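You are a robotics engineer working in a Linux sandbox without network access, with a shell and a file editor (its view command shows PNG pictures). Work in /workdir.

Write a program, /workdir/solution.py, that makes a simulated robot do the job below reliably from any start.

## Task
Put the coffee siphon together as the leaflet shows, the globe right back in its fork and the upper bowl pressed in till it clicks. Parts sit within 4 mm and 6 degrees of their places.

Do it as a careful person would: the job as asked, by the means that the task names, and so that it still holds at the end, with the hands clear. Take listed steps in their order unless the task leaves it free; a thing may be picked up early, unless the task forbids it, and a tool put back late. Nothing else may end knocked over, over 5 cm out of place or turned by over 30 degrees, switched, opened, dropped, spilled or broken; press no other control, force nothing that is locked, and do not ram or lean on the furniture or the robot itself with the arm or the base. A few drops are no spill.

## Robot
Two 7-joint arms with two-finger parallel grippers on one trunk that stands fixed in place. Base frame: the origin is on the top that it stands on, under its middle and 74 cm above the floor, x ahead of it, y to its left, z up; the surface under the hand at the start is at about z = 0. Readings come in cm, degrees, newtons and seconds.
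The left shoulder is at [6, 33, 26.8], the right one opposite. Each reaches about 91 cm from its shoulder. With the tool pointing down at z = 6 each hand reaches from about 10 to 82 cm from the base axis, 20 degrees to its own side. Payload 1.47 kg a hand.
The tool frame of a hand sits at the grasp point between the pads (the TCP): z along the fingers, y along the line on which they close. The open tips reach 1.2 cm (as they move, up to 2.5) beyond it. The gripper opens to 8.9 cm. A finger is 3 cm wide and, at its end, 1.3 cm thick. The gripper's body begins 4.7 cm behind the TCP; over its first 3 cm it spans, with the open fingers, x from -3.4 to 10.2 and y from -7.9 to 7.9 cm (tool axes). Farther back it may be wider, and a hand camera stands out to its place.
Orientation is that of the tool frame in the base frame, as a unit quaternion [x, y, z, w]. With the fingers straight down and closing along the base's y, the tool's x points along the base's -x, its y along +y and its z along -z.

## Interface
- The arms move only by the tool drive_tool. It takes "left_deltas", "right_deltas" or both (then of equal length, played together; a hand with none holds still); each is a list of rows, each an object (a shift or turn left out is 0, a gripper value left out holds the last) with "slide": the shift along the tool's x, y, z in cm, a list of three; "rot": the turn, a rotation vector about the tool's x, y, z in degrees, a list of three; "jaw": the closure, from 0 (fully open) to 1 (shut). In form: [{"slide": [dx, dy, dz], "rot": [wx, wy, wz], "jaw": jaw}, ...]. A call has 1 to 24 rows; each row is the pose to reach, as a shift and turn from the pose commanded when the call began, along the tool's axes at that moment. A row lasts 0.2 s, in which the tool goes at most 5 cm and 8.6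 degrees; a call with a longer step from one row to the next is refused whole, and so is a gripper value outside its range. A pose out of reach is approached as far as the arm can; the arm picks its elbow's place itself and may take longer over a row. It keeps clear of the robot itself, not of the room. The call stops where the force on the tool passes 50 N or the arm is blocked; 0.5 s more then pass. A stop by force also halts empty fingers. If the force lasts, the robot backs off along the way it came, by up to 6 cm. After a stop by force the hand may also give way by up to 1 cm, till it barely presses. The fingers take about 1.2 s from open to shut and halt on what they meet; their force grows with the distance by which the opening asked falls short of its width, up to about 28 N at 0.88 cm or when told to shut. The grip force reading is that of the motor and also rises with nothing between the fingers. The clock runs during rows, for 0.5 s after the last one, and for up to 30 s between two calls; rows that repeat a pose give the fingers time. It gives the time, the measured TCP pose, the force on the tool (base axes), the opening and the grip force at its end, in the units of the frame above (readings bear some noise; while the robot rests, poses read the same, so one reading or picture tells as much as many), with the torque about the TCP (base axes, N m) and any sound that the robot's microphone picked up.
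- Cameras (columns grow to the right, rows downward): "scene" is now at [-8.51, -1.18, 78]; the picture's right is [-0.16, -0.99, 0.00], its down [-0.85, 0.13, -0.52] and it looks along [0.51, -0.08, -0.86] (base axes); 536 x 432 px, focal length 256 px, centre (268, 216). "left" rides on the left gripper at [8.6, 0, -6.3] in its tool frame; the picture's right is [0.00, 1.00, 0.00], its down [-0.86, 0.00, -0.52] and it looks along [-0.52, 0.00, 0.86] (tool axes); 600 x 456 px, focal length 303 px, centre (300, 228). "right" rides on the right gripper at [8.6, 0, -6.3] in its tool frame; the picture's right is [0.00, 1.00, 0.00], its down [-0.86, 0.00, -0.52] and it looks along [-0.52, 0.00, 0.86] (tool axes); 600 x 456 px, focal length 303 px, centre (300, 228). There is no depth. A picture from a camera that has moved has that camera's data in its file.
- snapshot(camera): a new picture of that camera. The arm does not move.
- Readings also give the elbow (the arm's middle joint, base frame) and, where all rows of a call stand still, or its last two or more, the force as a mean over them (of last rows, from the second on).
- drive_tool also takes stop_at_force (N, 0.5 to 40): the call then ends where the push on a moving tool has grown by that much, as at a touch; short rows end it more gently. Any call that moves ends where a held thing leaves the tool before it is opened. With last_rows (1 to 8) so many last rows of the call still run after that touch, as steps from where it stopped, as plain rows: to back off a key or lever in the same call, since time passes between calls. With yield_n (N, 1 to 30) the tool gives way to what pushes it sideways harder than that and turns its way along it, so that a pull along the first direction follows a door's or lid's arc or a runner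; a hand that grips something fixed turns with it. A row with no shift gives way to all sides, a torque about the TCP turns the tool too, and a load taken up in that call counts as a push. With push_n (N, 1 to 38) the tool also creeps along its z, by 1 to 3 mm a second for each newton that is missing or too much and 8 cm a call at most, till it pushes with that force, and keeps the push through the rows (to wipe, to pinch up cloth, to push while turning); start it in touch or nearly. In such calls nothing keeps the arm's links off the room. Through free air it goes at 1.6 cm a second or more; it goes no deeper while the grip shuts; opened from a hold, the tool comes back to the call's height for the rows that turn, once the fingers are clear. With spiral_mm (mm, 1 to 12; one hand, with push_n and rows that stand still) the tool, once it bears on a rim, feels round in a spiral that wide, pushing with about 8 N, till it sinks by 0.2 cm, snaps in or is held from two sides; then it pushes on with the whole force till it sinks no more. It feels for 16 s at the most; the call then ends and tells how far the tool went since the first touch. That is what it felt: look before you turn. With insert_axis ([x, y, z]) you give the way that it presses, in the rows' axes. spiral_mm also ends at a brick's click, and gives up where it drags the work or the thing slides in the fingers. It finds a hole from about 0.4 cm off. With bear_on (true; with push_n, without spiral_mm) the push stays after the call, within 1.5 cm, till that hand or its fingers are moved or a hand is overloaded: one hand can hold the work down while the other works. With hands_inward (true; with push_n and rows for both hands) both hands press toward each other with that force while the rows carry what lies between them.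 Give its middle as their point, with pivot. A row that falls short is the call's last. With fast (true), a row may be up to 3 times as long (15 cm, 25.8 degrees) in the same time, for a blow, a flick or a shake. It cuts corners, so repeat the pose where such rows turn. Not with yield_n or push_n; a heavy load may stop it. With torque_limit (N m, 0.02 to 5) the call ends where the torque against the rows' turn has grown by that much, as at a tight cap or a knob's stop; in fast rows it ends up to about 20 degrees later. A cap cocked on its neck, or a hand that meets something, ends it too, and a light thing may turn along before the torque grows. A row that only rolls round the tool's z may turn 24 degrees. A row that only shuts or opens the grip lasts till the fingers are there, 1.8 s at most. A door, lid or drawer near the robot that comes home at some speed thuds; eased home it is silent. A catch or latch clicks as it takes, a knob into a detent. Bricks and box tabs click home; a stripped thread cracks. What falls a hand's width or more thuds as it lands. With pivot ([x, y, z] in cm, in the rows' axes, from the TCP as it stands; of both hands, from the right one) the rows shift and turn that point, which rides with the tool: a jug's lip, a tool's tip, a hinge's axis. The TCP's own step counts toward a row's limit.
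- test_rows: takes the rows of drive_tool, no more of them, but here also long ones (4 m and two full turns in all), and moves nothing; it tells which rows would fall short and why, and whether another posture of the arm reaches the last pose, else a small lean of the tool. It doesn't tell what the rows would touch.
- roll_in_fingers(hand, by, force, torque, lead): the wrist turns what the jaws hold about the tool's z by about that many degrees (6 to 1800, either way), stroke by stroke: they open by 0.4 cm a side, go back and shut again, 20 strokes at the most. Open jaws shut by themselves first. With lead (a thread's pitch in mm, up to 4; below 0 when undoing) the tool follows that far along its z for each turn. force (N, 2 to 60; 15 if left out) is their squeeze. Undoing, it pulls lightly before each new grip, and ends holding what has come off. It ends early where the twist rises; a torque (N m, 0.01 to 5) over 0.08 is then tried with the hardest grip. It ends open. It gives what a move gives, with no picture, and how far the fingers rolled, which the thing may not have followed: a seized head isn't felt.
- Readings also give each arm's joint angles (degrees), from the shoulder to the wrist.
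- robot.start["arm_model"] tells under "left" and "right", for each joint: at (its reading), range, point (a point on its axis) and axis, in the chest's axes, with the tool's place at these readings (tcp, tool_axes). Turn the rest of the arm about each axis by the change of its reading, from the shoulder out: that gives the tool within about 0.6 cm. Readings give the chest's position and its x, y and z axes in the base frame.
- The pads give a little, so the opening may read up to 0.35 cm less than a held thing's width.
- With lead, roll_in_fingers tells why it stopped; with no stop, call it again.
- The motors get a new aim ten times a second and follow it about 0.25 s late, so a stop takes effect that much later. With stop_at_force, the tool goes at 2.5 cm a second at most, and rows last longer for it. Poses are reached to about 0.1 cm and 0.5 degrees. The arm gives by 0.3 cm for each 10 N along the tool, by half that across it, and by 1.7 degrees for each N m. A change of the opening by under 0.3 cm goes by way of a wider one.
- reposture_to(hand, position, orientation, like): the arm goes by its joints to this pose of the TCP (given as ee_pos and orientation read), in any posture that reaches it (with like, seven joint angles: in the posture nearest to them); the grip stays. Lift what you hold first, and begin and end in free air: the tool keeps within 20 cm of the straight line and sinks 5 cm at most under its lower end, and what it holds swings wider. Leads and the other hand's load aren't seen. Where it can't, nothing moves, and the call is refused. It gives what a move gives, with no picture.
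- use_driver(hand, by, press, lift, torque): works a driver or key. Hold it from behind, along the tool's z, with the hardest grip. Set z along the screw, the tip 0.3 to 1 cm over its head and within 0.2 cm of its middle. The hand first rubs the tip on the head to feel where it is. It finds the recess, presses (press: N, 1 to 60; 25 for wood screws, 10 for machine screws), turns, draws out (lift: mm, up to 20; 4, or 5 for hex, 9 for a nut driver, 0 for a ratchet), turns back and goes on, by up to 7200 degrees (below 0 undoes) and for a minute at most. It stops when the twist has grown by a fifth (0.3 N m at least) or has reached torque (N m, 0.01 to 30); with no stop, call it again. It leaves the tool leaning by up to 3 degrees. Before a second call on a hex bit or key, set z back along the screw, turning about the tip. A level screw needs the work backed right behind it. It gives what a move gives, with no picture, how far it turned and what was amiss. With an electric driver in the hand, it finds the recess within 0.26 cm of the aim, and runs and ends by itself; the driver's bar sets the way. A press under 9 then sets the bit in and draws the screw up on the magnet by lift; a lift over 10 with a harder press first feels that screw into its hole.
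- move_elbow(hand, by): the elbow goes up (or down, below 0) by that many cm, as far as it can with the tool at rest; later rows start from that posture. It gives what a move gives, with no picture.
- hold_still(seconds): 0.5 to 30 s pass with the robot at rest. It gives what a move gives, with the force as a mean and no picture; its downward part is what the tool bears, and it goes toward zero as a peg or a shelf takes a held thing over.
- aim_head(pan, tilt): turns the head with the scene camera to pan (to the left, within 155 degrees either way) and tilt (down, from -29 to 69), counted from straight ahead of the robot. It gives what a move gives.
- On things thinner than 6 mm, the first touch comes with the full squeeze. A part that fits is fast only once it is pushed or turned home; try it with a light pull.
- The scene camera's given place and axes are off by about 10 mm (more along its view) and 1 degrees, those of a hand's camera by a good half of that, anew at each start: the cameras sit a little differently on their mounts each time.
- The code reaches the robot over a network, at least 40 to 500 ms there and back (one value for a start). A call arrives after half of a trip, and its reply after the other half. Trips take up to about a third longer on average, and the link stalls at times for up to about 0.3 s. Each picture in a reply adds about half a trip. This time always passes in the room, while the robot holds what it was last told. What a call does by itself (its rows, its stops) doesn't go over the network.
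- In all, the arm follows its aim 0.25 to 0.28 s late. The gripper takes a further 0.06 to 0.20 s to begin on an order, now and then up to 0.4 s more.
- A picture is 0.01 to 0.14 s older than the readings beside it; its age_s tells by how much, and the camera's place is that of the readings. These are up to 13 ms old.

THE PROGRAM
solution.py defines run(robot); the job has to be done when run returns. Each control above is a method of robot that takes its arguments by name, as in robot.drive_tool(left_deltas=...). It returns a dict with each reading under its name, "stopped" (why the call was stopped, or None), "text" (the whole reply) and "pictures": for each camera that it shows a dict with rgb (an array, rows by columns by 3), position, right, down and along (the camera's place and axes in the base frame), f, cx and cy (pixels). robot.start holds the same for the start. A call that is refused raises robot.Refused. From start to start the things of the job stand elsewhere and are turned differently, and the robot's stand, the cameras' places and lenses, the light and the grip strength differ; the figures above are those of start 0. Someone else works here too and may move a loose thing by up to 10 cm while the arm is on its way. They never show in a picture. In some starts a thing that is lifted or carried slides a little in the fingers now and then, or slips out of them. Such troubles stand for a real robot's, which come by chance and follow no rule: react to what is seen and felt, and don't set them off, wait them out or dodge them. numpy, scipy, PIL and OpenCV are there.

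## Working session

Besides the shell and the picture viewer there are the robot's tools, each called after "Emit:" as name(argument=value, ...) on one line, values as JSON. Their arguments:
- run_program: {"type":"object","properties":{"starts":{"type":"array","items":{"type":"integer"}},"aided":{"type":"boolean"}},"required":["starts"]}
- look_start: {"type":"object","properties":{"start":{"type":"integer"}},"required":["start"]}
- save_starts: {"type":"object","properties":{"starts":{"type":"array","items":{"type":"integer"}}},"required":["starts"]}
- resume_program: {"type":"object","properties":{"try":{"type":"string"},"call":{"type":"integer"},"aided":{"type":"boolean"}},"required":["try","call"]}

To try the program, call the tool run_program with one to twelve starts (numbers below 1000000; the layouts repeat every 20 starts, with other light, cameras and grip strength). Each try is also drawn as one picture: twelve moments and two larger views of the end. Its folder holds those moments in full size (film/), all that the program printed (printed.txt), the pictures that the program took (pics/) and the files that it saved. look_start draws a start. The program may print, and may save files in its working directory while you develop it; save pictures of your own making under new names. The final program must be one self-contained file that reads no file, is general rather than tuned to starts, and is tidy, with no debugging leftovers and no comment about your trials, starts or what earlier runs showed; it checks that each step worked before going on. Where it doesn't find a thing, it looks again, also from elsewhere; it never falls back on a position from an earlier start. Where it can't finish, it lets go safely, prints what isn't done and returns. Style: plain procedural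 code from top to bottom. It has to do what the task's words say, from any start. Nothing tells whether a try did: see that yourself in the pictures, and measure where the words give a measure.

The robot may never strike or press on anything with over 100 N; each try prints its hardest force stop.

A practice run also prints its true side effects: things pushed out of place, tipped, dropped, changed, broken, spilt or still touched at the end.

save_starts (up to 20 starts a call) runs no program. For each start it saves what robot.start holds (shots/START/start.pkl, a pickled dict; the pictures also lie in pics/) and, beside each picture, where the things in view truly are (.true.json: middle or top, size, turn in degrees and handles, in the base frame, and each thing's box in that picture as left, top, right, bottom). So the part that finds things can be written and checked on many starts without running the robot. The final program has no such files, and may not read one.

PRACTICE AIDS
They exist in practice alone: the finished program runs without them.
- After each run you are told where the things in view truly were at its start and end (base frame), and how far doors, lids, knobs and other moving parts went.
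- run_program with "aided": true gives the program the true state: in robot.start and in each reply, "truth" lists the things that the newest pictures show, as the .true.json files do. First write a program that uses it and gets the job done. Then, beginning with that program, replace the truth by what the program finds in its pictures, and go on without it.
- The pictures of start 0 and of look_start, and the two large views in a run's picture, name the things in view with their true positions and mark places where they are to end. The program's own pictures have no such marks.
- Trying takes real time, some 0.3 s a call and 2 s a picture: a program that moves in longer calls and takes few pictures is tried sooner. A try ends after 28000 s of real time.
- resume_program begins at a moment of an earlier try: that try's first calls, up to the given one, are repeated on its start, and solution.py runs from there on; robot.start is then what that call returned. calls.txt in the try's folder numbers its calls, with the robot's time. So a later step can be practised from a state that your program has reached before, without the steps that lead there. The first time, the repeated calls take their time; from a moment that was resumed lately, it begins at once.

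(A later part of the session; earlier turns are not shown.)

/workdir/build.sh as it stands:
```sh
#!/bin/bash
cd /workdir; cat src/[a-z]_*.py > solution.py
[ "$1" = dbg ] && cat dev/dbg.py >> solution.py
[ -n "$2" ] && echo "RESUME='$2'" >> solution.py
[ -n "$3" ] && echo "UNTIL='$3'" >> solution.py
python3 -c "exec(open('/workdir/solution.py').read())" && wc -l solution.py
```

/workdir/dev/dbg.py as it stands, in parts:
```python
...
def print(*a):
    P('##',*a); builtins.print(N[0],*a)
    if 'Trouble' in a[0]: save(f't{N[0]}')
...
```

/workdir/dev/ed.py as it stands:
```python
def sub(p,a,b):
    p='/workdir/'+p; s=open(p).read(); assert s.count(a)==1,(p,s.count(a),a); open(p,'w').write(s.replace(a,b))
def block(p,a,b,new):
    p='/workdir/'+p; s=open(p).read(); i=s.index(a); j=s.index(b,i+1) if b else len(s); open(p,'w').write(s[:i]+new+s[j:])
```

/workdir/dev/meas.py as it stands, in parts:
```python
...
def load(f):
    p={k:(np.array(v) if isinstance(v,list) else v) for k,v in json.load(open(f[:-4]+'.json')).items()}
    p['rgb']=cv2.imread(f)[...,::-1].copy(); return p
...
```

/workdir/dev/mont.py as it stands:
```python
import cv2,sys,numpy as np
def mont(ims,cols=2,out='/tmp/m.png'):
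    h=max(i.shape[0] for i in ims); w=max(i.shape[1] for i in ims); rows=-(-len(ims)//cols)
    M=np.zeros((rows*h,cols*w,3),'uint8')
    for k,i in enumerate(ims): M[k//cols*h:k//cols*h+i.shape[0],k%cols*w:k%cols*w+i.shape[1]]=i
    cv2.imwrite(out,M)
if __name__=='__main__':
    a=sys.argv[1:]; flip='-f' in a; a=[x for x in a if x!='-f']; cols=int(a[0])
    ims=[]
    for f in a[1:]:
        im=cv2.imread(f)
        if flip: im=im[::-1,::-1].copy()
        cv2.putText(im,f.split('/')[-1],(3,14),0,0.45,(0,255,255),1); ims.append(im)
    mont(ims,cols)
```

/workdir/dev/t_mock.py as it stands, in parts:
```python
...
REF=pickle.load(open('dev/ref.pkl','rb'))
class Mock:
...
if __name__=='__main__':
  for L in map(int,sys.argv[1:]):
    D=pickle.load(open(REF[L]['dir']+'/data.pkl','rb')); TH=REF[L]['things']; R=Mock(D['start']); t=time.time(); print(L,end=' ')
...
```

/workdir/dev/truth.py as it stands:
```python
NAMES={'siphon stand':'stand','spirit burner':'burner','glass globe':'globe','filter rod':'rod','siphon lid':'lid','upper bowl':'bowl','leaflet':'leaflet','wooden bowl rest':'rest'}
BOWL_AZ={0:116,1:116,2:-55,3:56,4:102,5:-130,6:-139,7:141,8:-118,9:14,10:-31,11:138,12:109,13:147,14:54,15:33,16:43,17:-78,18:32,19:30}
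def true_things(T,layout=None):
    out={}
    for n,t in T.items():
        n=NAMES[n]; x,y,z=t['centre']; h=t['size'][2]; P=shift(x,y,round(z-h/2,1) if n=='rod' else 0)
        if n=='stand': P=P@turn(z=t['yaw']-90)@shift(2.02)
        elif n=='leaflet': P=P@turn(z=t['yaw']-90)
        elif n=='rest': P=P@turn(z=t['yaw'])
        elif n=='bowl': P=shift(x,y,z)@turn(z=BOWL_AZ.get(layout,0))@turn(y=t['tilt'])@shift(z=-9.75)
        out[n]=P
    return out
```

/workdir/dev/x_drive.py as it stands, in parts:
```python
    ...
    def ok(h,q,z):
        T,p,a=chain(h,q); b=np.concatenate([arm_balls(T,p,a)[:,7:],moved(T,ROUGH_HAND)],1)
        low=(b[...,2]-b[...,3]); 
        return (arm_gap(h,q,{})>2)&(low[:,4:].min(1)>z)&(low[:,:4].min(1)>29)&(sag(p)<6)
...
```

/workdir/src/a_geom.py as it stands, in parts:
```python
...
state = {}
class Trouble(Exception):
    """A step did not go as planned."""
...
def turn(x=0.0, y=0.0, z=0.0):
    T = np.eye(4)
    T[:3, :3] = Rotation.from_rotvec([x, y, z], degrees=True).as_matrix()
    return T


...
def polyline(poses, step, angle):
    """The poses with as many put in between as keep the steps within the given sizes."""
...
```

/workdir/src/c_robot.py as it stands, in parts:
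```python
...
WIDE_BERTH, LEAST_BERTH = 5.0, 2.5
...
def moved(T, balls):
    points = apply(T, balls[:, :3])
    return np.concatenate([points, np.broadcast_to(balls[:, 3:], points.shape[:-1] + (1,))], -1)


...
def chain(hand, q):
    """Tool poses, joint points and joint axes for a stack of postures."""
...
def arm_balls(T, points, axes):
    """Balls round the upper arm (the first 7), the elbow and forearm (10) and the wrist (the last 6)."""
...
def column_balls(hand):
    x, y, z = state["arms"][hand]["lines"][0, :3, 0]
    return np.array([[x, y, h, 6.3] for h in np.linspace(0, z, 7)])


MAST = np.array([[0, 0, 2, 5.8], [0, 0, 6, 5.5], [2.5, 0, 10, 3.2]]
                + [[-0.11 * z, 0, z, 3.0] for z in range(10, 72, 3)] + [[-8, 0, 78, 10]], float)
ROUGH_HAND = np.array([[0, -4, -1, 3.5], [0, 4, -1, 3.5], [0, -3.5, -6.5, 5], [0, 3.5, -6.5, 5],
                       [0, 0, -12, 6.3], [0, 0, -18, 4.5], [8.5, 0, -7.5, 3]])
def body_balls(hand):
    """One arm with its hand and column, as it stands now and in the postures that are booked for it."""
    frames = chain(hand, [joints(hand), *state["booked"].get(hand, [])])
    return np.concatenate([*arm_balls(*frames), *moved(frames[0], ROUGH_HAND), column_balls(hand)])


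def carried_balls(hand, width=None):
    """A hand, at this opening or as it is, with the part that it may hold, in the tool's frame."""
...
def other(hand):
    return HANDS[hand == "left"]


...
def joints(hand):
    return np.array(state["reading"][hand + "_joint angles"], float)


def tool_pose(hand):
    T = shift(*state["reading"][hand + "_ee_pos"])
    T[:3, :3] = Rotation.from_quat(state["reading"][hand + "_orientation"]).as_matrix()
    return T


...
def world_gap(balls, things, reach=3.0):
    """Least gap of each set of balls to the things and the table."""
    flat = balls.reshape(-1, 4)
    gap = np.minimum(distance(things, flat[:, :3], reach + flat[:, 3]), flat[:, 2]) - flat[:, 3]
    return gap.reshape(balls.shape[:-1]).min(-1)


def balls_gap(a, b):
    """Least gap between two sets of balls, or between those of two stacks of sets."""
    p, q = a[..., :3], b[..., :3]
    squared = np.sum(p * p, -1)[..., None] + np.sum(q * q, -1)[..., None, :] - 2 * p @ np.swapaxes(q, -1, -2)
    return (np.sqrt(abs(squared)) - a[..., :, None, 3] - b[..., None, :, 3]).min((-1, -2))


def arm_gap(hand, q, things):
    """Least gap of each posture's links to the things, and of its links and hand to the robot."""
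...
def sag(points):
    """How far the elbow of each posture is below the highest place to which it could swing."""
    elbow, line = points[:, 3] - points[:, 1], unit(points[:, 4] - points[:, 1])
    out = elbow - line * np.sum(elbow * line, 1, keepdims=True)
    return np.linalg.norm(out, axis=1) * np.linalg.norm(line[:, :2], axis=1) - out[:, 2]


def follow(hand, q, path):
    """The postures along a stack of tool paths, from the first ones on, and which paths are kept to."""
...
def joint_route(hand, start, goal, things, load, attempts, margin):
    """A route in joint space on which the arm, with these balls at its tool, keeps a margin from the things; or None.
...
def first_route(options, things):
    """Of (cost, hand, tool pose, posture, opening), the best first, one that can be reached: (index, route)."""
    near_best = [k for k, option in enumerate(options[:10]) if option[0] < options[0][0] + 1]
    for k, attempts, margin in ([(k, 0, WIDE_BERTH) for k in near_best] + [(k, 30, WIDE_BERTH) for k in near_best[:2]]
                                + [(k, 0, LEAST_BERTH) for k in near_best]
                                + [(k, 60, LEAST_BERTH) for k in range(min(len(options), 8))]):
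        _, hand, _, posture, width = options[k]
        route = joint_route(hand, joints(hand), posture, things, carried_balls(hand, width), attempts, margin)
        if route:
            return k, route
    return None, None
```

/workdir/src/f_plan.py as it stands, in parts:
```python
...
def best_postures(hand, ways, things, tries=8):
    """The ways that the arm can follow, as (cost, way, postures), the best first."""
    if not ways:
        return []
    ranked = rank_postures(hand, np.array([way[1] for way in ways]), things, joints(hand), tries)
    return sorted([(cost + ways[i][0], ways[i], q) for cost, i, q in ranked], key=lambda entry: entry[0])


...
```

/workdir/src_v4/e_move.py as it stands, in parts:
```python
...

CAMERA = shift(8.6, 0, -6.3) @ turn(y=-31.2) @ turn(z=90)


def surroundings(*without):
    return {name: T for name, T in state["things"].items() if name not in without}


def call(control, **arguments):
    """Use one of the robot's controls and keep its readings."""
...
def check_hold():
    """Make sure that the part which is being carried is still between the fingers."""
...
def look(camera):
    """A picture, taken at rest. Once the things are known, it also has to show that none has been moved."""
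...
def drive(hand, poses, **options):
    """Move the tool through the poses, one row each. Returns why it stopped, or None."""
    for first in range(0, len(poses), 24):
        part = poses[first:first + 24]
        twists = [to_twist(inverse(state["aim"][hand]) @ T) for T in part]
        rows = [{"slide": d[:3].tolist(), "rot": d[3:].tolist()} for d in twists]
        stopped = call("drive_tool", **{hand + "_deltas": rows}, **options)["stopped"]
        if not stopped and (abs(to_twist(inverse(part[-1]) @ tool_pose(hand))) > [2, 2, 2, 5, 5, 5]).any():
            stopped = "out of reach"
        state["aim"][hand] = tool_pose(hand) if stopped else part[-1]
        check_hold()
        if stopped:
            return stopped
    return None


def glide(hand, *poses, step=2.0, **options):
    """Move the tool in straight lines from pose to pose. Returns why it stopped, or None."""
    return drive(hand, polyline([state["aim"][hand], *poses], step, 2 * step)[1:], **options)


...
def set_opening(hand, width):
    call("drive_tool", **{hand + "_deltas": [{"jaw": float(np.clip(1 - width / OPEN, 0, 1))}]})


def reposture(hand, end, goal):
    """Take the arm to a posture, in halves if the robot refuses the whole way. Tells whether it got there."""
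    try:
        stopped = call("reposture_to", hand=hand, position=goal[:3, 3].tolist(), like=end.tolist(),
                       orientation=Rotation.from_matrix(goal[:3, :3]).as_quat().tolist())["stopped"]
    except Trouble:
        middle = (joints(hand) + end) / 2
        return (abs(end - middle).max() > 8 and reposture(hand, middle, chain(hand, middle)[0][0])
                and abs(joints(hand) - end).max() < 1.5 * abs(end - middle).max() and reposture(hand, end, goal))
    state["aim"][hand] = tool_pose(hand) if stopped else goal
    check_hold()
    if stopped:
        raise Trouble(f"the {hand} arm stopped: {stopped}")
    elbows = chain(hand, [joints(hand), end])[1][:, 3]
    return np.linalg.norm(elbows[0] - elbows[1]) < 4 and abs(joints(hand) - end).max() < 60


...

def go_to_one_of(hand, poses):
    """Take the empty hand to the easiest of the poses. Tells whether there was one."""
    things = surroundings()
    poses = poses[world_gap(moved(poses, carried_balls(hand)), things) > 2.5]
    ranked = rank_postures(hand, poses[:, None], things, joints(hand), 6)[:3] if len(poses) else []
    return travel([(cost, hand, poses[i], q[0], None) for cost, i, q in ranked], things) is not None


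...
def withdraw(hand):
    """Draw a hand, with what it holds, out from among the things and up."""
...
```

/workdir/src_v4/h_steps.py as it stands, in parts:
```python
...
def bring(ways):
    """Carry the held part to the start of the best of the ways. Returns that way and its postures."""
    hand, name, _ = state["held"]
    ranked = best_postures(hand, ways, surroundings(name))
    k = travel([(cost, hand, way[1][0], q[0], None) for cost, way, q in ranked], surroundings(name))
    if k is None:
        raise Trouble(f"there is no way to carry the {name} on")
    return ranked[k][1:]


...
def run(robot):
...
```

```bash
cd /workdir; ./build.sh; cat > dev/t_drive.py <<'E'
exec(open('/workdir/dev/load.py').read())
R=[]
for d in sorted(glob.glob('runs/032_*')):
    arms,D=pickle.load(open(d+'/post.pkl','rb')); state.update(arms=arms,booked={})
    for h,q0,g,q,res,dt,text in D:
        qs=np.linspace(q0,g,9); poses=polyline(chain(h,qs)[0],4,8); pred,ok=follow(h,q0[None],poses[None]); pq=pred[0,-1]
        B=arm_balls(*chain(h,[q,g,pq]))[...,:3]; dv=lambda a,b,s:np.linalg.norm(B[a,s]-B[b,s],axis=1).max()
        S=sag(chain(h,[q0,g,pq,q])[1])
        R.append(dict(q0=q0,g=g,q=q,pq=pq,res=res,dt=dt,n=len(poses),ok=ok[0],plan=dv(0,1,slice(0,99)),pred=dv(0,2,slice(0,99)),planw=dv(0,1,slice(14,99)),predw=dv(0,2,slice(14,99)),pp=dv(1,2,slice(0,99)),S=S,bend=abs(qs[:,5]).min(),extra=[l for l in text.split('\n') if l and not l.startswith(('left_','right_','chest','head','time'))]))
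print(len(R),'stopped',sum(bool(r['res']) for r in R),'follow ok',sum(r['ok'] for r in R))
for k in('plan','pred','planw','predw','pp','dt'): print(k,np.percentile([r[k] for r in R if r['ok'] and not r['res']],[25,50,75,90,97,100]))
print('sag got',np.percentile([r['S'][3] for r in R],[25,50,75,90,97,100]))
for r in R:
    if r['res'] or (r['ok'] and r['pred']>9): print(r['q0'].astype(int),r['g'].astype(int),'got',r['q'].astype(int),'pred',r['pq'].astype(int),r['ok'],r['S'].round(1),f"{r['plan']:.0f} {r['pred']:.0f}",str(r['res'])[:40])
print(set(str(r['extra'])[:100] for r in R))
E
OMP_NUM_THREADS=1 python3 dev/t_drive.py | cut -c1-230 | head -70
```

```text
1937 solution.py
400 stopped 0 follow ok 355
plan [ 0.82  1.74  3.23  5.23  9.19 17.5 ]
pred [ 0.2   0.32  0.5   0.99  2.18 12.78]
planw [0.34 0.68 1.53 2.37 4.64 8.52]
predw [0.16 0.22 0.33 0.55 0.91 6.58]
pp [ 0.81  1.61  3.1   4.91  7.91 14.12]
dt [2.6  2.7  3.4  4.36 5.64 6.6 ]
sag got [0.14 0.51 1.97 3.58 5.43 8.29]
[-154   -2   76   96   68   80   96] [-171  -30   82   81   68   86  103] got [-124   11   74   84   16   61  127] pred [-169  -18   93   82   54   77  107] True [0.  3.1 1.2 0.4] 18 13 None
[-116   32   75   77   15   67  118] [-137  -12  105  103  -24   47   76] got [-88  12  70 100 -54  60  93] pred [-134  -15  101  103  -19   46   73] True [2.7 0.5 0.9 0.5] 11 12 None
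[-102  -11   86   94  -19  114   63] [-124   10   80   79   -6  125   82] got [-159  -12   95   79    6  125   62] pred [-123    8   77   79   -5  125   81] True [0.5 0.4 0.3 0.5] 10 9 None
{'["right joints allow a turn about the tool\'s z of: [250.0, -330.0]"]', '["right joints allow a turn about the tool\'s z of: [180.0, -160.0]"]', '["right joints allow a turn about the tool\'s z of: [200.0, -210.0]"]', '["right j
```

```bash
cd /workdir; cat runs/02[3457]_*/log.txt | grep -o -E "(stopped in|row [0-9]+).{0,110}" | sed -E 's/[0-9]+(\.[0-9]+)?/N/g; s/left|right/H/g' | sort | uniq -c | sort -rn | head; grep -n "travel(" src/*.py dev/*.py
```

```text
    120 stopped in row N (H hand): the force on the tool changed by as much as was asked; the  []
     45 stopped in row N (H hand): the force on the tool changed by as much as was asked; the c []
     18 stopped in row N (H hand): the force on the tool changed by as much as was asked; the ['heard: snap']
     17 stopped in row N (H hand): the force on the tool changed by as much as was asked; the  ['heard: snap']
     16 stopped in row N (H hand): the force on the tool changed by as much as was asked; the []
      5 stopped in row N (H hand): the held thing H the tool; the commanded pose is now the []
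      4 stopped in row N (H hand): the force on the tool changed by as much as was asked; the  ['stops so far: N, the hardes
      4 row N (row N: the arm is stretched; short by N cm and N degrees)']
      3 stopped in row N (H hand): the force on the tool changed by as much as was asked; the ['stops so far: N, the hardes
      3 row N (row N: the arm would meet the other arm; short by N cm and N degrees)']
src/e_move.py:130:def travel(options, things):
src/e_move.py:158:    return travel([(cost, hand, poses[i], q[0], None) for cost, i, q in ranked], things) is not None
src/h_steps.py:36:    k = travel([(cost, hand, way[1][0], q[0], way[2]) for cost, hand, _, way, q in plans], surroundings())
src/h_steps.py:76:    k = travel([(cost, hand, way[1][0], q[0], None) for cost, way, q in ranked], surroundings(name))
src/h_steps.py:234:        k = travel([(cost, hand, path[0], q[0], 0) for cost, hand, path, q in plans], surroundings())
dev/clean_026.py:1078:def travel(options, things):
dev/clean_026.py:1106:    return travel([(cost, hand, poses[i], q[0], None) for cost, i, q in ranked], things) is not None
dev/clean_026.py:1637:    k = travel([(cost, hand, way[1][0], q[0], way[2]) for cost, hand, _, way, q in plans], surroundings())
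dev/clean_026.py:1677:    k = travel([(cost, hand, way[1][0], q[0], None) for cost, way, q in ranked], surroundings(name))
dev/clean_026.py:1835:        k = travel([(cost, hand, path[0], q[0], 0) for cost, hand, path, q in plans], surroundings())
dev/r_phys.py:37:    set_opening(hand,width); travel(hand,path[0],route)
dev/r_phys.py:76:    travel(hand,path[0],route); P(' there',rd(hand),txt())
dev/t_push.py:9:    k = travel([(cost, hand, path[0], q[0], 0) for cost, hand, path, q in plans], surroundings())
```

```bash
cd /workdir; python3 - <<'E'
exec(open('dev/ed.py').read())
block('src/e_move.py','def reposture(hand','def go_to_one_of','''def alike(hand, a, b, tolerance=4):
    """Whether two postures have the wrist the same way round, and their elbows this near."""
    elbows = chain(hand, [a, b])[1][:, 3]
    return np.linalg.norm(elbows[0] - elbows[1]) < tolerance and abs(a - b).max() < 60


def reposture(hand, end, goal):
    """Take the arm to a posture, in halves if the robot refuses the whole way. Tells whether it got there."""
    try:
        stopped = call("reposture_to", hand=hand, position=goal[:3, 3].tolist(), like=end.tolist(),
                       orientation=Rotation.from_matrix(goal[:3, :3]).as_quat().tolist())["stopped"]
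    except Trouble:
        middle = (joints(hand) + end) / 2
        return (abs(end - middle).max() > 8 and reposture(hand, middle, chain(hand, middle)[0][0])
                and abs(joints(hand) - end).max() < 1.5 * abs(end - middle).max() and reposture(hand, end, goal))
    state["aim"][hand] = tool_pose(hand) if stopped else goal
    check_hold()
    if stopped:
        raise Trouble(f"the {hand} arm stopped: {stopped}")
    return alike(hand, joints(hand), end)


def postures_along(hand, path):
    """The postures that the arm takes as its tool is led from where it is along a path; None if it can't follow."""
    postures, kept = follow(hand, joints(hand)[None], np.r_[[tool_pose(hand)], path][None])
    return postures[0, 1:] if kept[0] else None


def can_lead(hand, path, planned, things, tolerance):
    """Whether the arm, with its tool led along a path, keeps near the planned postures and about as clear as they."""
    led = postures_along(hand, path)
    return (led is not None and alike(hand, led[-1], planned[-1], tolerance)
            and (arm_gap(hand, led, things) > np.minimum(arm_gap(hand, planned, things) - 0.7, LEAST_BERTH)).all())


def lead(hand, path):
    """Lead the tool through free air along a path. Tells whether it got there."""
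    stopped = glide(hand, *path, step=3.5)
    if stopped not in (None, OUT_OF_REACH):
        raise Trouble(f"the {hand} arm stopped: {stopped}")
    return not stopped


def pass_along(hand, route, onward, postures, things, may_lead):
    """Take the arm along a route to the start of an onward path with its postures. Tells whether it got there.

    Where the arm can follow, its tool is led: by its joints it may go to another posture than the one asked for.
    """
    stops = [q for a, b in zip(route, route[1:]) for q in np.linspace(a, b, int(abs(b - a).max() / 60) + 2)[1:]]
    legs = [np.linspace(a, b, int(abs(b - a).max() / 6) + 2)[1:] for a, b in zip([route[0], *stops], stops)]
    paths = [chain(hand, leg)[0] for leg in legs]
    paths[-1][-1] = onward[0]
    for k, (leg, path) in enumerate(zip(legs, paths)):
        remaining = np.concatenate(paths[k:])
        if may_lead and can_lead(hand, np.r_[remaining, onward], np.concatenate([*legs[k:], postures]), things, 8):
            return lead(hand, remaining)
        led = may_lead and leg is not legs[-1] and can_lead(hand, path, leg, things, 5)
        if not (lead(hand, path) if led else reposture(hand, leg[-1], path[-1])):
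            return False
    return True


def travel(options, things):
    """Take an arm to the start of the best that it can reach of (cost, hand, tool path, postures, opening or None).

    Where the robot refuses a route or leaves it, a new one is planned. Returns the option's index, or None.
    """
    order = list(range(len(options)))
    if options and "unseen" not in things:
        look("scene")
    for attempt in range(4):
        k, route = first_route([options[i] for i in order], things)
        if not route:
            break
        chosen = order.pop(k)
        _, hand, path, postures, width = options[chosen]
        if width is not None:
            set_opening(hand, width)
        if pass_along(hand, route, path, postures, things, may_lead=attempt != 2):
            return chosen
        order = [i for i in order if options[i][1] == hand] + [chosen]
    return None


''')
sub('src/e_move.py','''            stopped = "out of reach"''','''            stopped = OUT_OF_REACH''')
sub('src/e_move.py','''turn(z=90)

''','''turn(z=90)
OUT_OF_REACH = "out of reach"

''')
sub('src/e_move.py','poses[i], q[0], None)','poses[i, None], q, None)')
sub('src/h_steps.py','(cost, hand, way[1][0], q[0], way[2])','(cost, hand, way[1], q, way[2])')
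sub('src/h_steps.py','(cost, hand, way[1][0], q[0], None)','(cost, hand, way[1], q, None)')
sub('src/h_steps.py','(cost, hand, path[0], q[0], 0)','(cost, hand, path, q, 0)')
sub('src/h_steps.py','''    return ranked[k][1:]
''','''    _, way, planned = ranked[k]
    led = postures_along(hand, way[1])
    return way, planned if led is None else led
''')
sub('src/c_robot.py','''(cost, hand, tool pose, posture, opening), the best''','''(cost, hand, tool path, postures, opening), the best''')
sub('src/c_robot.py','''        _, hand, _, posture, width = options[k]
        route = joint_route(hand, joints(hand), posture,''','''        _, hand, _, postures, width = options[k]
        route = joint_route(hand, joints(hand), postures[0],''')
E
./build.sh; cat > dev/t_self.py <<'E'
import sys
_argv=sys.argv; __name__='x'
exec(open('/workdir/dev/t_mock.py').read())
def wg(h,q):
    fr=chain(h,q); th=surroundings('unseen',*(state['held'] or ())[1:2] if state['held'] and state['held'][0]==h else ())
    return world_gap(np.hstack([moved(fr[0],ROUGH_HAND),arm_balls(*fr)]),th or TH,30)
G=[];LD=[]
_rp=Mock.reposture_to
def rp(s,hand,position,orientation,like):
    G.append(wg(hand,np.array([s.q[hand],like]))); return _rp(s,hand,position,orientation,like)
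Mock.reposture_to=rp
_lead=lead
def lead(h,p): LD.append(1); return _lead(h,p)
for L in map(int,sys.argv[1:]):
    G.clear(); LD.clear(); D=pickle.load(open(REF[L]['dir']+'/data.pkl','rb')); TH=REF[L]['things']; R=Mock(D['start']); t=time.time(); print(L,end=' ')
    try: run(R)
    except SystemError: pass
    g=np.array(G); print(f'   calls {R.n} sim {R.t:.0f} cpu {time.time()-t:.0f} lead {len(LD)} repost {len(G)} end<10: {(g[:,1]<10).sum()} start<10: {(g[:,0]<10).sum()}',flush=True)
E
export OMP_NUM_THREADS=1 OPENBLAS_NUM_THREADS=1
(timeout 560 python3 dev/t_self.py 7 0 1 2 3 > /tmp/s1.txt 2>&1 &) ; sed 's/^for L in/def can_lead(*a): return False\nfor L in/' dev/t_self.py > /tmp/t_self0.py; timeout 560 python3 /tmp/t_self0.py 7 0 1 2 3 > /tmp/s2.txt 2>&1; sleep 45; cat /tmp/s1.txt /tmp/s2.txt
```

```text
1984 solution.py
7 | burner r t42 c7.8 -> [24. 21.  2.] | burner l t42 c8.4 | globe r t-0 c6.9 | bowl l t75 c3.2 | rod r t-0 c4.2 | lid r t20 c8.3 The siphon is put together.
   calls 292 sim 627 cpu 57 lead 60 repost 20 end<10: 2 start<10: 3
0 | burner r t42 c5.9 | globe r t-0 c1.5 | bowl r t-90 c8.3 Trouble: there is no way to carry the bowl on.
   calls 124 sim 258 cpu 28 lead 30 repost 10 end<10: 2 start<10: 1
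1 | burner r t-66 c5.6 | globe r t-0 c2.8 | bowl r t75 c8.3 | rod r t-0 c2.3 | lid r t-0 c2.4 The siphon is put together.
   calls 259 sim 556 cpu 24 lead 50 repost 16 end<10: 2 start<10: 3
2 | burner r t42 c5.4 | globe r t-0 c1.7 | bowl r t-75 c2.4 | rod r t-0 c2.5 | lid r t-0 c2.5 The siphon is put together.
   calls 268 sim 581 cpu 23 lead 55 repost 27 end<10: 4 start<10: 8
3 | burner r t42 c6.3 | globe r t-0 c2.7 | bowl l t-90 c5.1 -> [24. -9.  2.] | bowl l t-75 c3.3 | rod r t-0 c2.6 | lid r t-0 c4.3 The siphon is put together.
   calls 279 sim 617 cpu 34 lead 52 repost 15 end<10: 5 start<10: 2
7 | burner r t42 c8.1 -> [24. 21.  2.] | burner l t42 c8.3 | globe r t-0 c6.9 | bowl l t75 c3.2 | rod r t-0 c6.0 | lid r t-20 c8.8 The siphon is put together.
   calls 308 sim 432 cpu 57 lead 0 repost 116 end<10: 49 start<10: 50
0 | burner l t42 c5.9 | globe r t-0 c1.6 | bowl r t-90 c8.0 -> [ 54. -27.   2.] | bowl r t-75 c2.8 | rod r t-0 c2.6 | lid r t-0 c2.4 The siphon is put together.
   calls 307 sim 444 cpu 41 lead 0 repost 121 end<10: 61 start<10: 59
1 | burner r t-66 c5.6 | globe r t-0 c2.0 | bowl r t75 c8.2 | rod r t-0 c2.5 | lid r t-0 c2.4 The siphon is put together.
   calls 285 sim 416 cpu 22 lead 0 repost 114 end<10: 27 start<10: 25
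2 | burner r t42 c5.4 | globe r t-0 c1.7 | bowl r t-75 c2.6 | rod r t-0 c2.5 | lid r t-0 c2.5 The siphon is put together.
   calls 287 sim 418 cpu 23 lead 0 repost 117 end<10: 27 start<10: 26
3 | burner r t42 c6.2 | globe r t-0 c2.7 | bowl l t-90 c5.1 -> [24. -9.  2.] | bowl l t-75 c3.3 | rod r t-0 c1.7 | lid r t-0 c4.2 The siphon is put together.
   calls 304 sim 444 cpu 28 lead 0 repost 118 end<10: 39 start<10: 39
```

```bash
cd /workdir; cat > /tmp/x.py <<'E'
import sys
__name__='x'
exec(open('/workdir/dev/t_mock.py').read())
_bring=bring
def bring(ways):
    h,n,_=state['held']; r=best_postures(h,ways,surroundings(n)); print('\n bring',n,len(ways),len(r),[round(x[0],1) for x in r[:5]], joints(h).round(), [x[2][0].round() for x in r[:3]])
    return _bring(ways)
_fr=first_route
def first_route(o,t):
    r=_fr(o,t)
    if r[1] is None and o: print(' no route',len(o),state['held'] and state['held'][1])
    return r
_pa=pass_along
def pass_along(*a,**k):
    r=_pa(*a,**k)
    if not r: print(' pass failed')
    return r
L=0; D=pickle.load(open(REF[L]['dir']+'/data.pkl','rb')); TH=REF[L]['things']; R=Mock(D['start'])
try: run(R)
except SystemError: pickle.dump({k:v for k,v in state.items() if k!='robot'},open('/tmp/st.pkl','wb'))
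E
OMP_NUM_THREADS=1 python3 /tmp/x.py
```

```text
| burner r t42 c5.9 
 bring burner 4 22 [np.float64(1.7), np.float64(1.7), np.float64(2.0), np.float64(2.0), np.float64(2.1)] [21. 38. 12. 88. 31. 76. 52.] [array([ 23.,  35.,  17., 101.,  49.,  57.,  57.]), array([ 32.,  34.,   5., 100.,  55.,  61.,  54.]), array([  5.,  40.,  38., 103.,  35.,  50.,  65.])]
| globe r t-0 c1.5 
 bring globe 24 124 [np.float64(0.4), np.float64(0.5), np.float64(0.5), np.float64(0.5), np.float64(0.5)] [-28.  11.  41. 111.  -8.  61.  42.] [array([-32., -19.,  42., 131.,  14.,  64.,  38.]), array([-32., -19.,  41., 131.,  14.,  64.,  54.]), array([-33., -20.,  43., 131.,  15.,  65.,  23.])]
| bowl r t-70 c8.4 
 bring bowl 3 7 [np.float64(2.1), np.float64(2.1), np.float64(2.3), np.float64(2.4), np.float64(5.2)] [ 31.  11.  40. 124. -26.  56.  22.] [array([ 43.,  65.,  14.,  37.,  -5.,  71., 140.]), array([ 44.,  65.,  11.,  37.,  -3.,  71., 139.]), array([ 49.,  64.,  -4.,  37.,  11.,  71., 135.])]
 no route 10 bowl
Trouble: there is no way to carry the bowl on.
```

```bash
cd /workdir; cat > /tmp/y.py <<'E'
import sys
__name__='x'
exec(open('/workdir/dev/t_mock.py').read())
_fr=first_route
def first_route(o,t):
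    r=_fr(o,t)
    if r[1] is None and o and state['held']:
        h=o[0][1]; load=carried_balls(h)
        for op in o[:2]:
            q=np.linspace(joints(h),op[3][0],12); tools,points,axes=chain(h,q); balls,arm=moved(tools,load),arm_balls(tools,points,axes)
            print('\nq',q[0],q[-1]); print('tcp',tools[0,:3,3],tools[-1,:3,3])
            for n in t: print(n,world_gap(np.hstack([balls,arm]),{n:t[n]},20).round(1))
            print('arm',arm_gap(h,q,{}).round(1),'\nsag',sag(points).round(1),'\nself',balls_gap(balls[:,::6],arm[:,:7]).round(1),'\nother',balls_gap(balls[:, ::12], np.r_[MAST, column_balls(h), body_balls(other(h))]).round(1))
        pickle.dump(({k:v for k,v in state.items() if k!='robot'},o,t),open('/tmp/st.pkl','wb'))
    return r
L=0; D=pickle.load(open(REF[L]['dir']+'/data.pkl','rb')); TH=REF[L]['things']; R=Mock(D['start'])
try: run(R)
except SystemError: pass
E
OMP_NUM_THREADS=1 python3 /tmp/y.py
```

```text
| burner r t42 c5.9 | globe r t-0 c1.5 | bowl r t-90 c8.3 
q [ 65.49 -20.72 -16.13 156.14  -2.66  42.05 -63.05] [ 43.4   14.26 -30.64 119.16  -4.48  51.16 106.27]
tcp [26.11 -7.33 12.36] [ 54.   -24.46  12.68]
stand [ 1.1  0.8  0.  -1.1 -0.7 -0.1  0.2  0.1  1.2  2.1  4.1  5.5]
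burner [8.1 8.3 8.3 8.  6.9 6.  5.8 6.4 7.4 8.7 8.9 9. ]
globe [ 6.4  5.6  4.7  2.5  0.7 -0.4 -0.3  0.4  1.8  3.7  4.8  6.1]
rod [4.9 5.9 8.3 8.3 8.2 8.1 8.2 8.3 8.5 8.7 8.9 9. ]
lid [8.1 8.3 8.3 8.3 8.2 8.1 8.2 8.3 8.5 8.7 8.9 9. ]
leaflet [4.9 4.9 5.  5.1 5.1 5.1 5.2 5.2 5.2 5.3 5.3 5.3]
rest [ 0.8 -0.7 -0.7  3.8  8.2  8.1  8.2  8.3  8.5  8.7  8.9  9. ]
arm [14.6 16.  17.5 18.9 20.1 21.2 21.1 20.8 20.4 20.  19.6 19.3] 
sag [0.2 0.1 0.1 0.1 0.  0.  0.  0.  0.  0.1 0.1 0.2] 
self [22.5 22.7 23.3 24.4 25.7 26.8 28.4 30.  29.9 30.4 31.4 33.1] 
other [13.6 19.1 21.2 24.1 25.5 27.1 29.2 31.5 34.  36.2 36.7 37.4]

q [ 65.49 -20.72 -16.13 156.14  -2.66  42.05 -63.05] [  6.29  12.58   8.28 118.78 -15.75  52.6  114.44]
tcp [26.11 -7.33 12.36] [ 54.   -24.46  12.68]
stand [ 1.1  0.4 -0.7 -0.5  0.6  0.9  0.6  0.7  1.9  2.4  4.2  5.5]
burner [8.1 8.4 8.6 8.1 7.  6.6 6.8 6.7 7.5 8.8 9.4 9. ]
globe [6.4 5.1 4.3 2.1 0.7 0.  0.2 0.9 2.1 3.8 4.8 6.1]
rod [4.9 6.2 8.6 8.8 9.1 9.3 9.5 9.6 9.6 9.6 9.4 9. ]
lid [8.1 8.4 8.6 8.8 9.1 9.3 9.5 9.6 9.6 9.6 9.4 9. ]
leaflet [4.9 5.1 5.4 5.8 6.1 6.4 6.8 7.1 7.5 7.9 8.3 8.7]
rest [ 0.8 -0.8 -0.6  4.9  9.1  9.3  9.5  9.6  9.6  9.6  9.4  9. ]
arm [14.6 16.3 17.9 19.5 20.6 20.2 19.9 19.7 19.5 19.5 19.6 19.7] 
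sag [0.2 0.1 0.  0.  0.  0.  0.  0.  0.  0.  0.  0. ] 
self [22.5 23.  23.9 25.4 27.  28.5 30.5 32.2 32.5 33.4 34.3 35.3] 
other [13.6 19.4 21.7 24.6 25.8 27.3 29.3 31.5 34.  36.3 36.7 37.4]
Trouble: there is no way to carry the bowl on.
```

```bash
cd /workdir; python3 - <<'E'
exec(open('dev/ed.py').read())
block('src/h_steps.py','def bring(ways)','def set_down','''def bring(ways):
    """Carry the held part to the start of the best of the ways. Returns that way and its postures."""
    hand, name, _ = state["held"]
    for _ in range(2):
        ranked = best_postures(hand, ways, surroundings(name))
        k = travel([(cost, hand, way[1], q, None) for cost, way, q in ranked], surroundings(name))
        if k is not None:
            _, way, planned = ranked[k]
            led = postures_along(hand, way[1])
            return way, planned if led is None else led
        withdraw(hand)
    raise Trouble(f"there is no way to carry the {name} on")


''')
E
export OMP_NUM_THREADS=1 OPENBLAS_NUM_THREADS=1
(timeout 560 python3 dev/t_self.py 7 0 0 1 2 3 4 5 6 8 9 > /tmp/s1.txt 2>&1 &) ; timeout 560 python3 dev/t_self.py 10 11 12 13 14 15 16 17 18 19 > /tmp/s2.txt 2>&1; sleep 35; cat /tmp/s1.txt /tmp/s2.txt
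```

```text
7 | burner r t42 c7.8 -> [24. 21.  2.] | burner l t42 c8.4 | globe r t-0 c6.9 | bowl l t75 c3.2 | rod r t-0 c4.2 | lid r t20 c8.3 The siphon is put together.
   calls 292 sim 627 cpu 61 lead 60 repost 20 end<10: 2 start<10: 3
0 | burner r t42 c5.9 | globe r t-0 c1.5 | bowl r t-90 c8.3 -> [ 54. -27.   2.] | bowl r t-75 c2.7 | rod r t-0 c1.9 | lid r t-0 c2.1 The siphon is put together.
   calls 285 sim 618 cpu 43 lead 59 repost 19 end<10: 7 start<10: 5
0 | burner r t42 c5.9 | globe r t-0 c1.5 | bowl r t-90 c8.3 -> [ 54. -27.   2.] | bowl r t-75 c2.7 | rod r t-0 c1.9 | lid r t-0 c2.1 The siphon is put together.
   calls 285 sim 618 cpu 40 lead 59 repost 19 end<10: 7 start<10: 5
1 | burner r t-66 c5.6 | globe r t-0 c2.8 | bowl r t75 c8.3 | rod r t-0 c2.3 | lid r t-0 c2.4 The siphon is put together.
   calls 259 sim 556 cpu 26 lead 50 repost 16 end<10: 2 start<10: 3
2 | burner r t42 c5.4 | globe r t-0 c1.7 | bowl r t-75 c2.4 | rod r t-0 c2.5 | lid r t-0 c2.5 The siphon is put together.
   calls 268 sim 581 cpu 24 lead 55 repost 27 end<10: 4 start<10: 8
3 | burner r t42 c6.3 | globe r t-0 c2.7 | bowl l t-90 c5.1 -> [24. -9.  2.] | bowl l t-75 c3.3 | rod r t-0 c2.6 | lid r t-0 c4.3 The siphon is put together.
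   calls 279 sim 617 cpu 33 lead 52 repost 15 end<10: 5 start<10: 2
4 | burner r t42 c6.9 | globe r t-0 c3.1 | bowl r t-90 c10.2 -> [ 57. -30.   2.] | bowl r t-75 c2.3 | rod r t-0 c2.6 | lid l t-0 c2.8 The siphon is put together.
   calls 283 sim 587 cpu 39 lead 55 repost 17 end<10: 3 start<10: 5
5 | burner r t42 c5.4 | globe r t-0 c1.7 | bowl l t-75 c3.2 | rod r t-0 c2.4 | lid l t-0 c2.7 The siphon is put together.
   calls 251 sim 542 cpu 20 lead 44 repost 14 end<10: 1 start<10: 0
6 | burner r t42 c7.7 | globe r t-0 c3.0 | bowl r t75 c2.9 | rod r t-0 c4.6 | lid r t-0 c2.1 The siphon is put together.
   calls 253 sim 526 cpu 20 lead 48 repost 15 end<10: 4 start<10: 8
8 | burner r t42 c5.4 | globe r t-0 c1.9 | bowl l t-75 c7.4 | rod r t-0 c4.2 | lid r t-0 c1.8 The siphon is put together.
   calls 243 sim 513 cpu 29 lead 44 repost 10 end<10: 1 start<10: 2
9 | burner r t42 c5.3 | globe r t-0 c1.8 | bowl r t-55 c5.7 | rod r t-0 c3.2 | lid r t-0 c2.5 The siphon is put together.
   calls 262 sim 558 cpu 30 lead 45 repost 22 end<10: 5 start<10: 4
10 | burner r t-66 c6.0 | globe r t-0 c1.6 | bowl r t-75 c3.0 | rod r t-0 c2.9 | lid r t-0 c2.3 The siphon is put together.
   calls 257 sim 556 cpu 33 lead 52 repost 14 end<10: 3 start<10: 6
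11 | burner l t42 c5.6 | globe r t-0 c1.7 | bowl l t95 c5.8 | rod l t-0 c1.7 | lid r t-0 c2.8 The siphon is put together.
   calls 264 sim 536 cpu 50 lead 48 repost 22 end<10: 0 start<10: 1
12 | burner l t42 c5.6 | globe r t-0 c2.9 | bowl r t75 c3.4 | rod r t-0 c2.0 | lid r t-0 c2.2 The siphon is put together.
   calls 247 sim 539 cpu 26 lead 44 repost 9 end<10: 2 start<10: 4
13 | burner r t42 c5.3 | globe r t-0 c2.5 | bowl r t70 c6.4 | rod r t-0 c1.6 | lid l t-0 c2.7 The siphon is put together.
   calls 263 sim 557 cpu 42 lead 54 repost 19 end<10: 9 start<10: 7
14 | burner r t42 c5.7 | globe r t-0 c2.8 | bowl l t90 c7.2 -> [ 45. -30.   2.] | bowl r t-75 c3.0 | rod r t-0 c2.7 | lid l t-0 c3.2 The siphon is put together.
   calls 287 sim 588 cpu 39 lead 56 repost 24 end<10: 8 start<10: 7
15 | burner r t42 c6.6 | globe r t-0 c3.3 | bowl r t70 c14.0 -> [ 54. -30.   2.] | bowl r t75 c2.9 | rod r t-0 c1.8 | lid r t-0 c2.3 The siphon is put together.
   calls 281 sim 634 cpu 39 lead 54 repost 17 end<10: 8 start<10: 7
16 | burner l t42 c6.2 | globe l t-0 c2.5 | bowl l t-55 c3.5 | rod l t-0 c3.7 | lid l t-0 c4.8 The siphon is put together.
   calls 252 sim 537 cpu 34 lead 46 repost 8 end<10: 6 start<10: 5
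17 | burner r t42 c4.9 | globe r t-0 c2.0 | bowl r t75 c2.9 | rod r t-0 c2.3 | lid r t-0 c1.9 The siphon is put together.
   calls 256 sim 560 cpu 23 lead 49 repost 15 end<10: 0 start<10: 2
18 | burner l t42 c7.2 | globe r t-0 c6.8 | bowl l t-55 c3.8 | rod l t-0 c2.7 | lid r t-0 c2.7 The siphon is put together.
   calls 273 sim 601 cpu 31 lead 58 repost 21 end<10: 3 start<10: 3
19 | globe r t20 c8.2 -> [ 21. -15.   6.] | burner r t-66 c5.7 | globe l t-0 c3.1 | bowl r t-75 c2.8 | rod r t-0 c2.6 | lid r t-0 c2.8 The siphon is put together.
   calls 282 sim 625 cpu 40 lead 56 repost 22 end<10: 3 start<10: 3
```

```bash
cd /workdir; awk '{n=substr($1,2)+0} n>240 && n<420' runs/027_start135/log.txt | cut -c1-260; echo; awk '{n=substr($1,2)+0} n>140 && n<260' runs/027_start140/log.txt | cut -c1-260;  echo; grep -B3 -A8 "leaflet is not" runs/027_start132/log.txt | cut -c1-260; grep -B4 -A3 "bowl is not" runs/027_start147/log.txt | cut -c1-260
```

```text
[254 t422 p57]   measure True 3 globe:0.65/286 stand:0.76/894 slid [ 0.02 -0.05  0.03 -0.12] host [ 0.02  0.01 -0.  ] err[ 0.06 -0.16  0.08] tilt 0.2/0
[264 t436 p59]   measure True 2 globe:0.62/210 stand:0.66/513 slid [-0.01  0.02 -0.    0.09] host [ 0.02 -0.03  0.  ] err[ 0.1  -0.11  0.04] tilt 0.3/1
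[269 t441 p59]     drive_tool right w4.95 g27.4 F[-0.9, -1.6, 0.6] M[-0.08, 0.01, 0.01] z18.89 stopped in row 4 (right hand): the force on the tool changed by as much as was asked; the  []
[270 t444 p59]   insert True w4.95 g27.5 F[-0.6, -0.3, 0.5] M[-0.02, 0.01, 0.01] z18.89 off [ 0.05  0.04  0.06  0.14 -0.3 ]
[276 t452 p61]   in_place globe True 2 globe:0.67/242 [ 0.08  0.14 -0.02] 1.0 err[ 0.07 -0.04  0.03] tilt 1.0/0
[284 t464 p63] INSTALL bowl real 710
[284 t464 p63]  take bowl left cost 14.8 tilt 70 w 3.8
[293 t484 p65]   confirm bowl:0.60/117 rod:0.00/0 [-0.01  0.02 -0.03] err[-0.17 -0.14  0.02] tilt 76.4/77
[296 t488 p66]   confirm bowl:0.66/112 rod:0.00/0 [ 0.05 -0.01 -0.03] err[-0.12 -0.15 -0.  ] tilt 76.6/77
[299 t496 p66]     drive_tool left w1.46 g28.2 F[0.1, 0.8, -0.8] M[-0.05, 0.01, 0.0] z4.62 None ['left hand out of reach, approached as far as the arm can: row 5 (row 5: the arm would meet the other arm; short by 1.0 cm and 0.0 degrees)']
[302 t504 p66] ## Trouble: the bowl did not come clear.
[351 t581 p77]   recognise stand True 1 stand:0.74/2230
[351 t581 p77]   recognise rest True 1 rest:0.61/1986
[351 t581 p77]   recognise leaflet True 1 leaflet:0.51/2372
[351 t581 p77]   in_place burner True 11 burner:0.62/411 [-0.03  0.11 -0.06] 1.5 err[-0.01 -0.01 -0.01] tilt 1.5/0
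[351 t581 p77]   in_place globe True 11 globe:0.70/624 [-0.01  0.1  -0.03] 0.6 err[-0.09 -0.12  0.03] tilt 0.6/0
[351 t581 p77]   recognise lid True 1 lid:0.81/307
[351 t581 p77]   recognise rod True 1 rod:0.68/294
[351 t581 p77]   recognise bowl True 8 bowl:0.62/318
[370 t623 p80]   recognise bowl True 5 bowl:0.23/312
[370 t623 p80]   examined bowl [13.59 -8.28  2.52] bowl:0.23/312 err[-0.11 -0.08 -0.08] tilt 79.5/79 [13.7, -8.2, 2.6]
[370 t623 p80] survey ['burner', 'globe'] stand[ 45.  -24.7   8.9]@0 rest[19.9 -1.3  5.2]@0 leaflet[ 36.4 -53.   13.3]@0 lid[36.4 10.8  1.5]@0 globe[ 43.4 -25.8  12.6]@0 rod[16.6  1.7 12. ]@0 burner[ 43.4 -25.9   3.7]@0 bowl[13.6 -8.3  2.5]@79 real 902
[370 t623 p80] INSTALL bowl real 902
[370 t623 p80]  take bowl left cost 14.2 tilt 70 w 5.7
[381 t648 p82]   confirm bowl:0.60/134 rod:0.00/0 [-0.04  0.01 -0.05] err[-0.16 -0.07 -0.13] tilt 78.5/79
[384 t651 p83]   confirm bowl:0.65/134 rod:0.00/0 [ 0.04  0.01 -0.02] err[-0.12 -0.06 -0.15] tilt 78.6/79
[387 t661 p83]   lifted w3.1 g28.0 F[-0.7, -0.3, -0.3] M[-0.02, 0.01, -0.06] z11.56
[390 t664 p84] REFUSED left [ 36. -25.   3. 118.  20.  63. -78.] [  61.   20.   16.  109.    2.   58. -134.] sink 0.0 dev 4.3 self 1.7 [35.81 -0.01 43.24] [ 16.28 -17.    12.36]  it found no way there; nothing moved
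[392 t668 p84]   brought 0.2 [  9.71 -13.21   0.56] w3.1 g28.2 F[-0.1, -0.6, -0.9] M[0.02, 0.02, 0.0] z12.39
[394 t675 p84]     drive_tool left w3.1 g28.2 F[-0.2, -0.2, 0.3] M[0.01, 0.05, -0.04] z3.37 stopped in row 6 (left hand): the force on the tool changed by as much as was asked; the c []
[403 t691 p85]  aside ('bowl', 'bowl', inf) True
[403 t691 p85]  take bowl left cost 4.1 tilt -75 w 8.4
[412 t707 p87]   confirm bowl:0.63/138 [0.27 0.36 0.11] err[-0.14 -0.01  0.03] tilt 79.4/79
[415 t711 p88]   confirm bowl:0.61/123 [0.03 0.   0.14] err[-0.11 -0.01  0.17] tilt 79.6/79
[418 t720 p88]   lifted w5.85 g27.6 F[-0.2, 0.2, -0.5] M[-0.01, -0.01, -0.01] z12.16

[141 t216 p35]   measure True 2 globe:0.68/184 stand:0.70/527 slid [ 0.02 -0.02 -0.01 -0.38] host [0.06 0.01 0.02] err[-0.1   0.05  0.07] tilt 0.5/1
[143 t219 p35]     drive_tool right w4.98 g26.3 F[-0.8, -1.0, -0.8] M[-0.03, 0.01, 0.01] z19.64 stopped in row 1 (right hand): the force on the tool changed by as much as was asked; the  []
[145 t222 p35]     drive_tool right w4.98 g26.9 F[-0.7, -1.7, -1.2] M[-0.05, 0.05, 0.0] z19.46 stopped in row 3 (right hand): the force on the tool changed by as much as was asked; the  []
[146 t224 p35]   insert True w4.98 g27.1 F[-2.7, -2.5, -0.3] M[-0.1, 0.05, 0.03] z19.38 off [-0.    0.06  0.11  0.2   0.04]
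[152 t232 p37]   in_place globe True 2 globe:0.68/243 [-0.02  0.08 -0.03] 0.4 err[0.   0.06 0.05] tilt 0.4/0
[160 t242 p39] INSTALL bowl real 401
[160 t242 p39]  take bowl left cost 7.5 tilt -90 w 5.7
[168 t257 p41]   confirm bowl:0.64/127 rod:0.00/0 [0.35 0.09 0.11] err[ 0.02 -0.19  0.02] tilt 83.9/86
[171 t261 p42]   confirm bowl:0.67/129 rod:0.00/0 [-0.01  0.02  0.07] err[ 0.01 -0.17  0.09] tilt 84.2/86
[174 t269 p42]   lifted w3.08 g28.0 F[-0.3, -0.1, -1.9] M[-0.03, -0.03, 0.01] z12.3
[181 t280 p43]   brought 0.0 [ 54.   -17.43   0.56] w3.05 g28.2 F[-0.4, 0.4, -1.4] M[0.03, -0.01, 0.05] z12.62
[183 t285 p43]     drive_tool left w3.05 g28.1 F[0.0, 0.1, -1.1] M[0.0, -0.02, -0.01] z4.57 stopped in row 3 (left hand): the force on the tool changed by as much as was asked; the c []
[190 t298 p44]  aside ('bowl', 'bowl', inf) True
[190 t298 p44]  take bowl right cost 3.4 tilt 75 w 8.4
[198 t312 p46]   confirm bowl:0.56/118 [0.42 0.25 0.08] err[0.06 0.07 0.01] tilt 80.8/79
[201 t315 p47]   confirm bowl:0.67/118 [0.01 0.05 0.04] err[0.07 0.12 0.04] tilt 82.3/79
[204 t324 p47]     drive_tool right w0.04 g20.4 F[0.9, -0.1, 0.7] M[0.02, 0.02, 0.0] z11.68 stopped in row 8 (right hand): the held thing left the tool; the commanded pose is now the []
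[205 t326 p47] ## Trouble: the bowl is no longer in the fingers.
[255 t401 p58]   recognise stand True 1 stand:0.70/2464
[255 t401 p58]   recognise rest True 1 rest:0.61/1902
[255 t401 p58]   recognise leaflet True 1 leaflet:0.48/2542
[255 t401 p58]   in_place burner True 11 burner:0.57/445 [ 0.    0.06 -0.06] 1.7 err[-0.08 -0.15  0.01] tilt 1.7/0
[255 t401 p58]   in_place globe True 11 globe:0.66/753 [ 0.04  0.02 -0.07] 0.1 err[-0.04 -0.09  0.01] tilt 0.1/0
[255 t401 p58]   recognise lid True 1 lid:0.77/337
[255 t401 p58]   recognise rod True 1 rod:0.65/298
[255 t401 p58]   recognise bowl True 7 bowl:0.35/524

[359 t651 p83]     drive_tool right w0.02 g21.9 F[-0.8, 0.7, -0.8] M[0.02, -0.04, 0.0] z17.82 stopped in row 16 (right hand): the force on the tool changed by as much as was asked; the []
[362 t656 p84]   seems_gone leaflet ['scene'] leaflet:0.23/52 err[-0.22 -0.22 -0.02] tilt 0.0/0
[365 t656 p87]   seems_gone leaflet ['scene', 'left', 'right'] leaflet:0.49/534 err[-0.22 -0.22 -0.02] tilt 0.0/0
[365 t656 p87] ## Trouble: the leaflet is not where it was.
[414 t742 p98]   recognise stand True 1 stand:0.68/1922
[414 t742 p98]   recognise rest True 1 rest:0.59/1759
[414 t742 p98]   recognise leaflet True 1 leaflet:0.52/2302
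[414 t742 p98]   in_place burner True 11 burner:0.59/306 [ 0.03 -0.07  0.14] 1.0 err[-0.11 -0.08  0.1 ] tilt 1.0/0
[414 t742 p98]   in_place globe True 11 globe:0.67/370 [ 0.07 -0.06  0.  ] 0.5 err[ 0.03 -0.07 -0.03] tilt 0.5/0
[414 t742 p98]   in_place bowl True 11 bowl:0.56/539 [ 0.04 -0.    0.01] 0.3 err[ 0.07 -0.07 -0.08] tilt 0.3/0
[414 t742 p98]   in_place rod True 11 rod:0.64/313 [-0.05  0.04  0.06] 0.4 err[-0.02 -0.03 -0.03] tilt 0.4/0
[414 t742 p98]   recognise lid True 1 lid:0.79/240
[223 t406 p45]   brought 0.0 60 w4.97 g26.4 F[-0.5, -0.1, -0.2] M[-0.02, -0.01, -0.04] z22.94
[225 t407 p46]   seems_gone bowl ['right'] bowl:0.21/106 err[-0.12 -0.52 -0.01] tilt 79.8/79
[245 t432 p53]   seems_gone bowl ['left'] bowl:0.32/114 err[-0.12 -0.52 -0.01] tilt 79.8/79
[248 t432 p56]   seems_gone bowl ['scene', 'left', 'right'] bowl:0.21/107 err[-0.12 -0.52 -0.01] tilt 79.8/79
[248 t432 p56] ## Trouble: the bowl is not where it was.
[283 t488 p63]   recognise stand True 1 stand:0.74/1220
[283 t488 p63]   recognise rest True 1 rest:0.68/1101
[283 t488 p63]   recognise leaflet True 1 leaflet:0.60/2080
```

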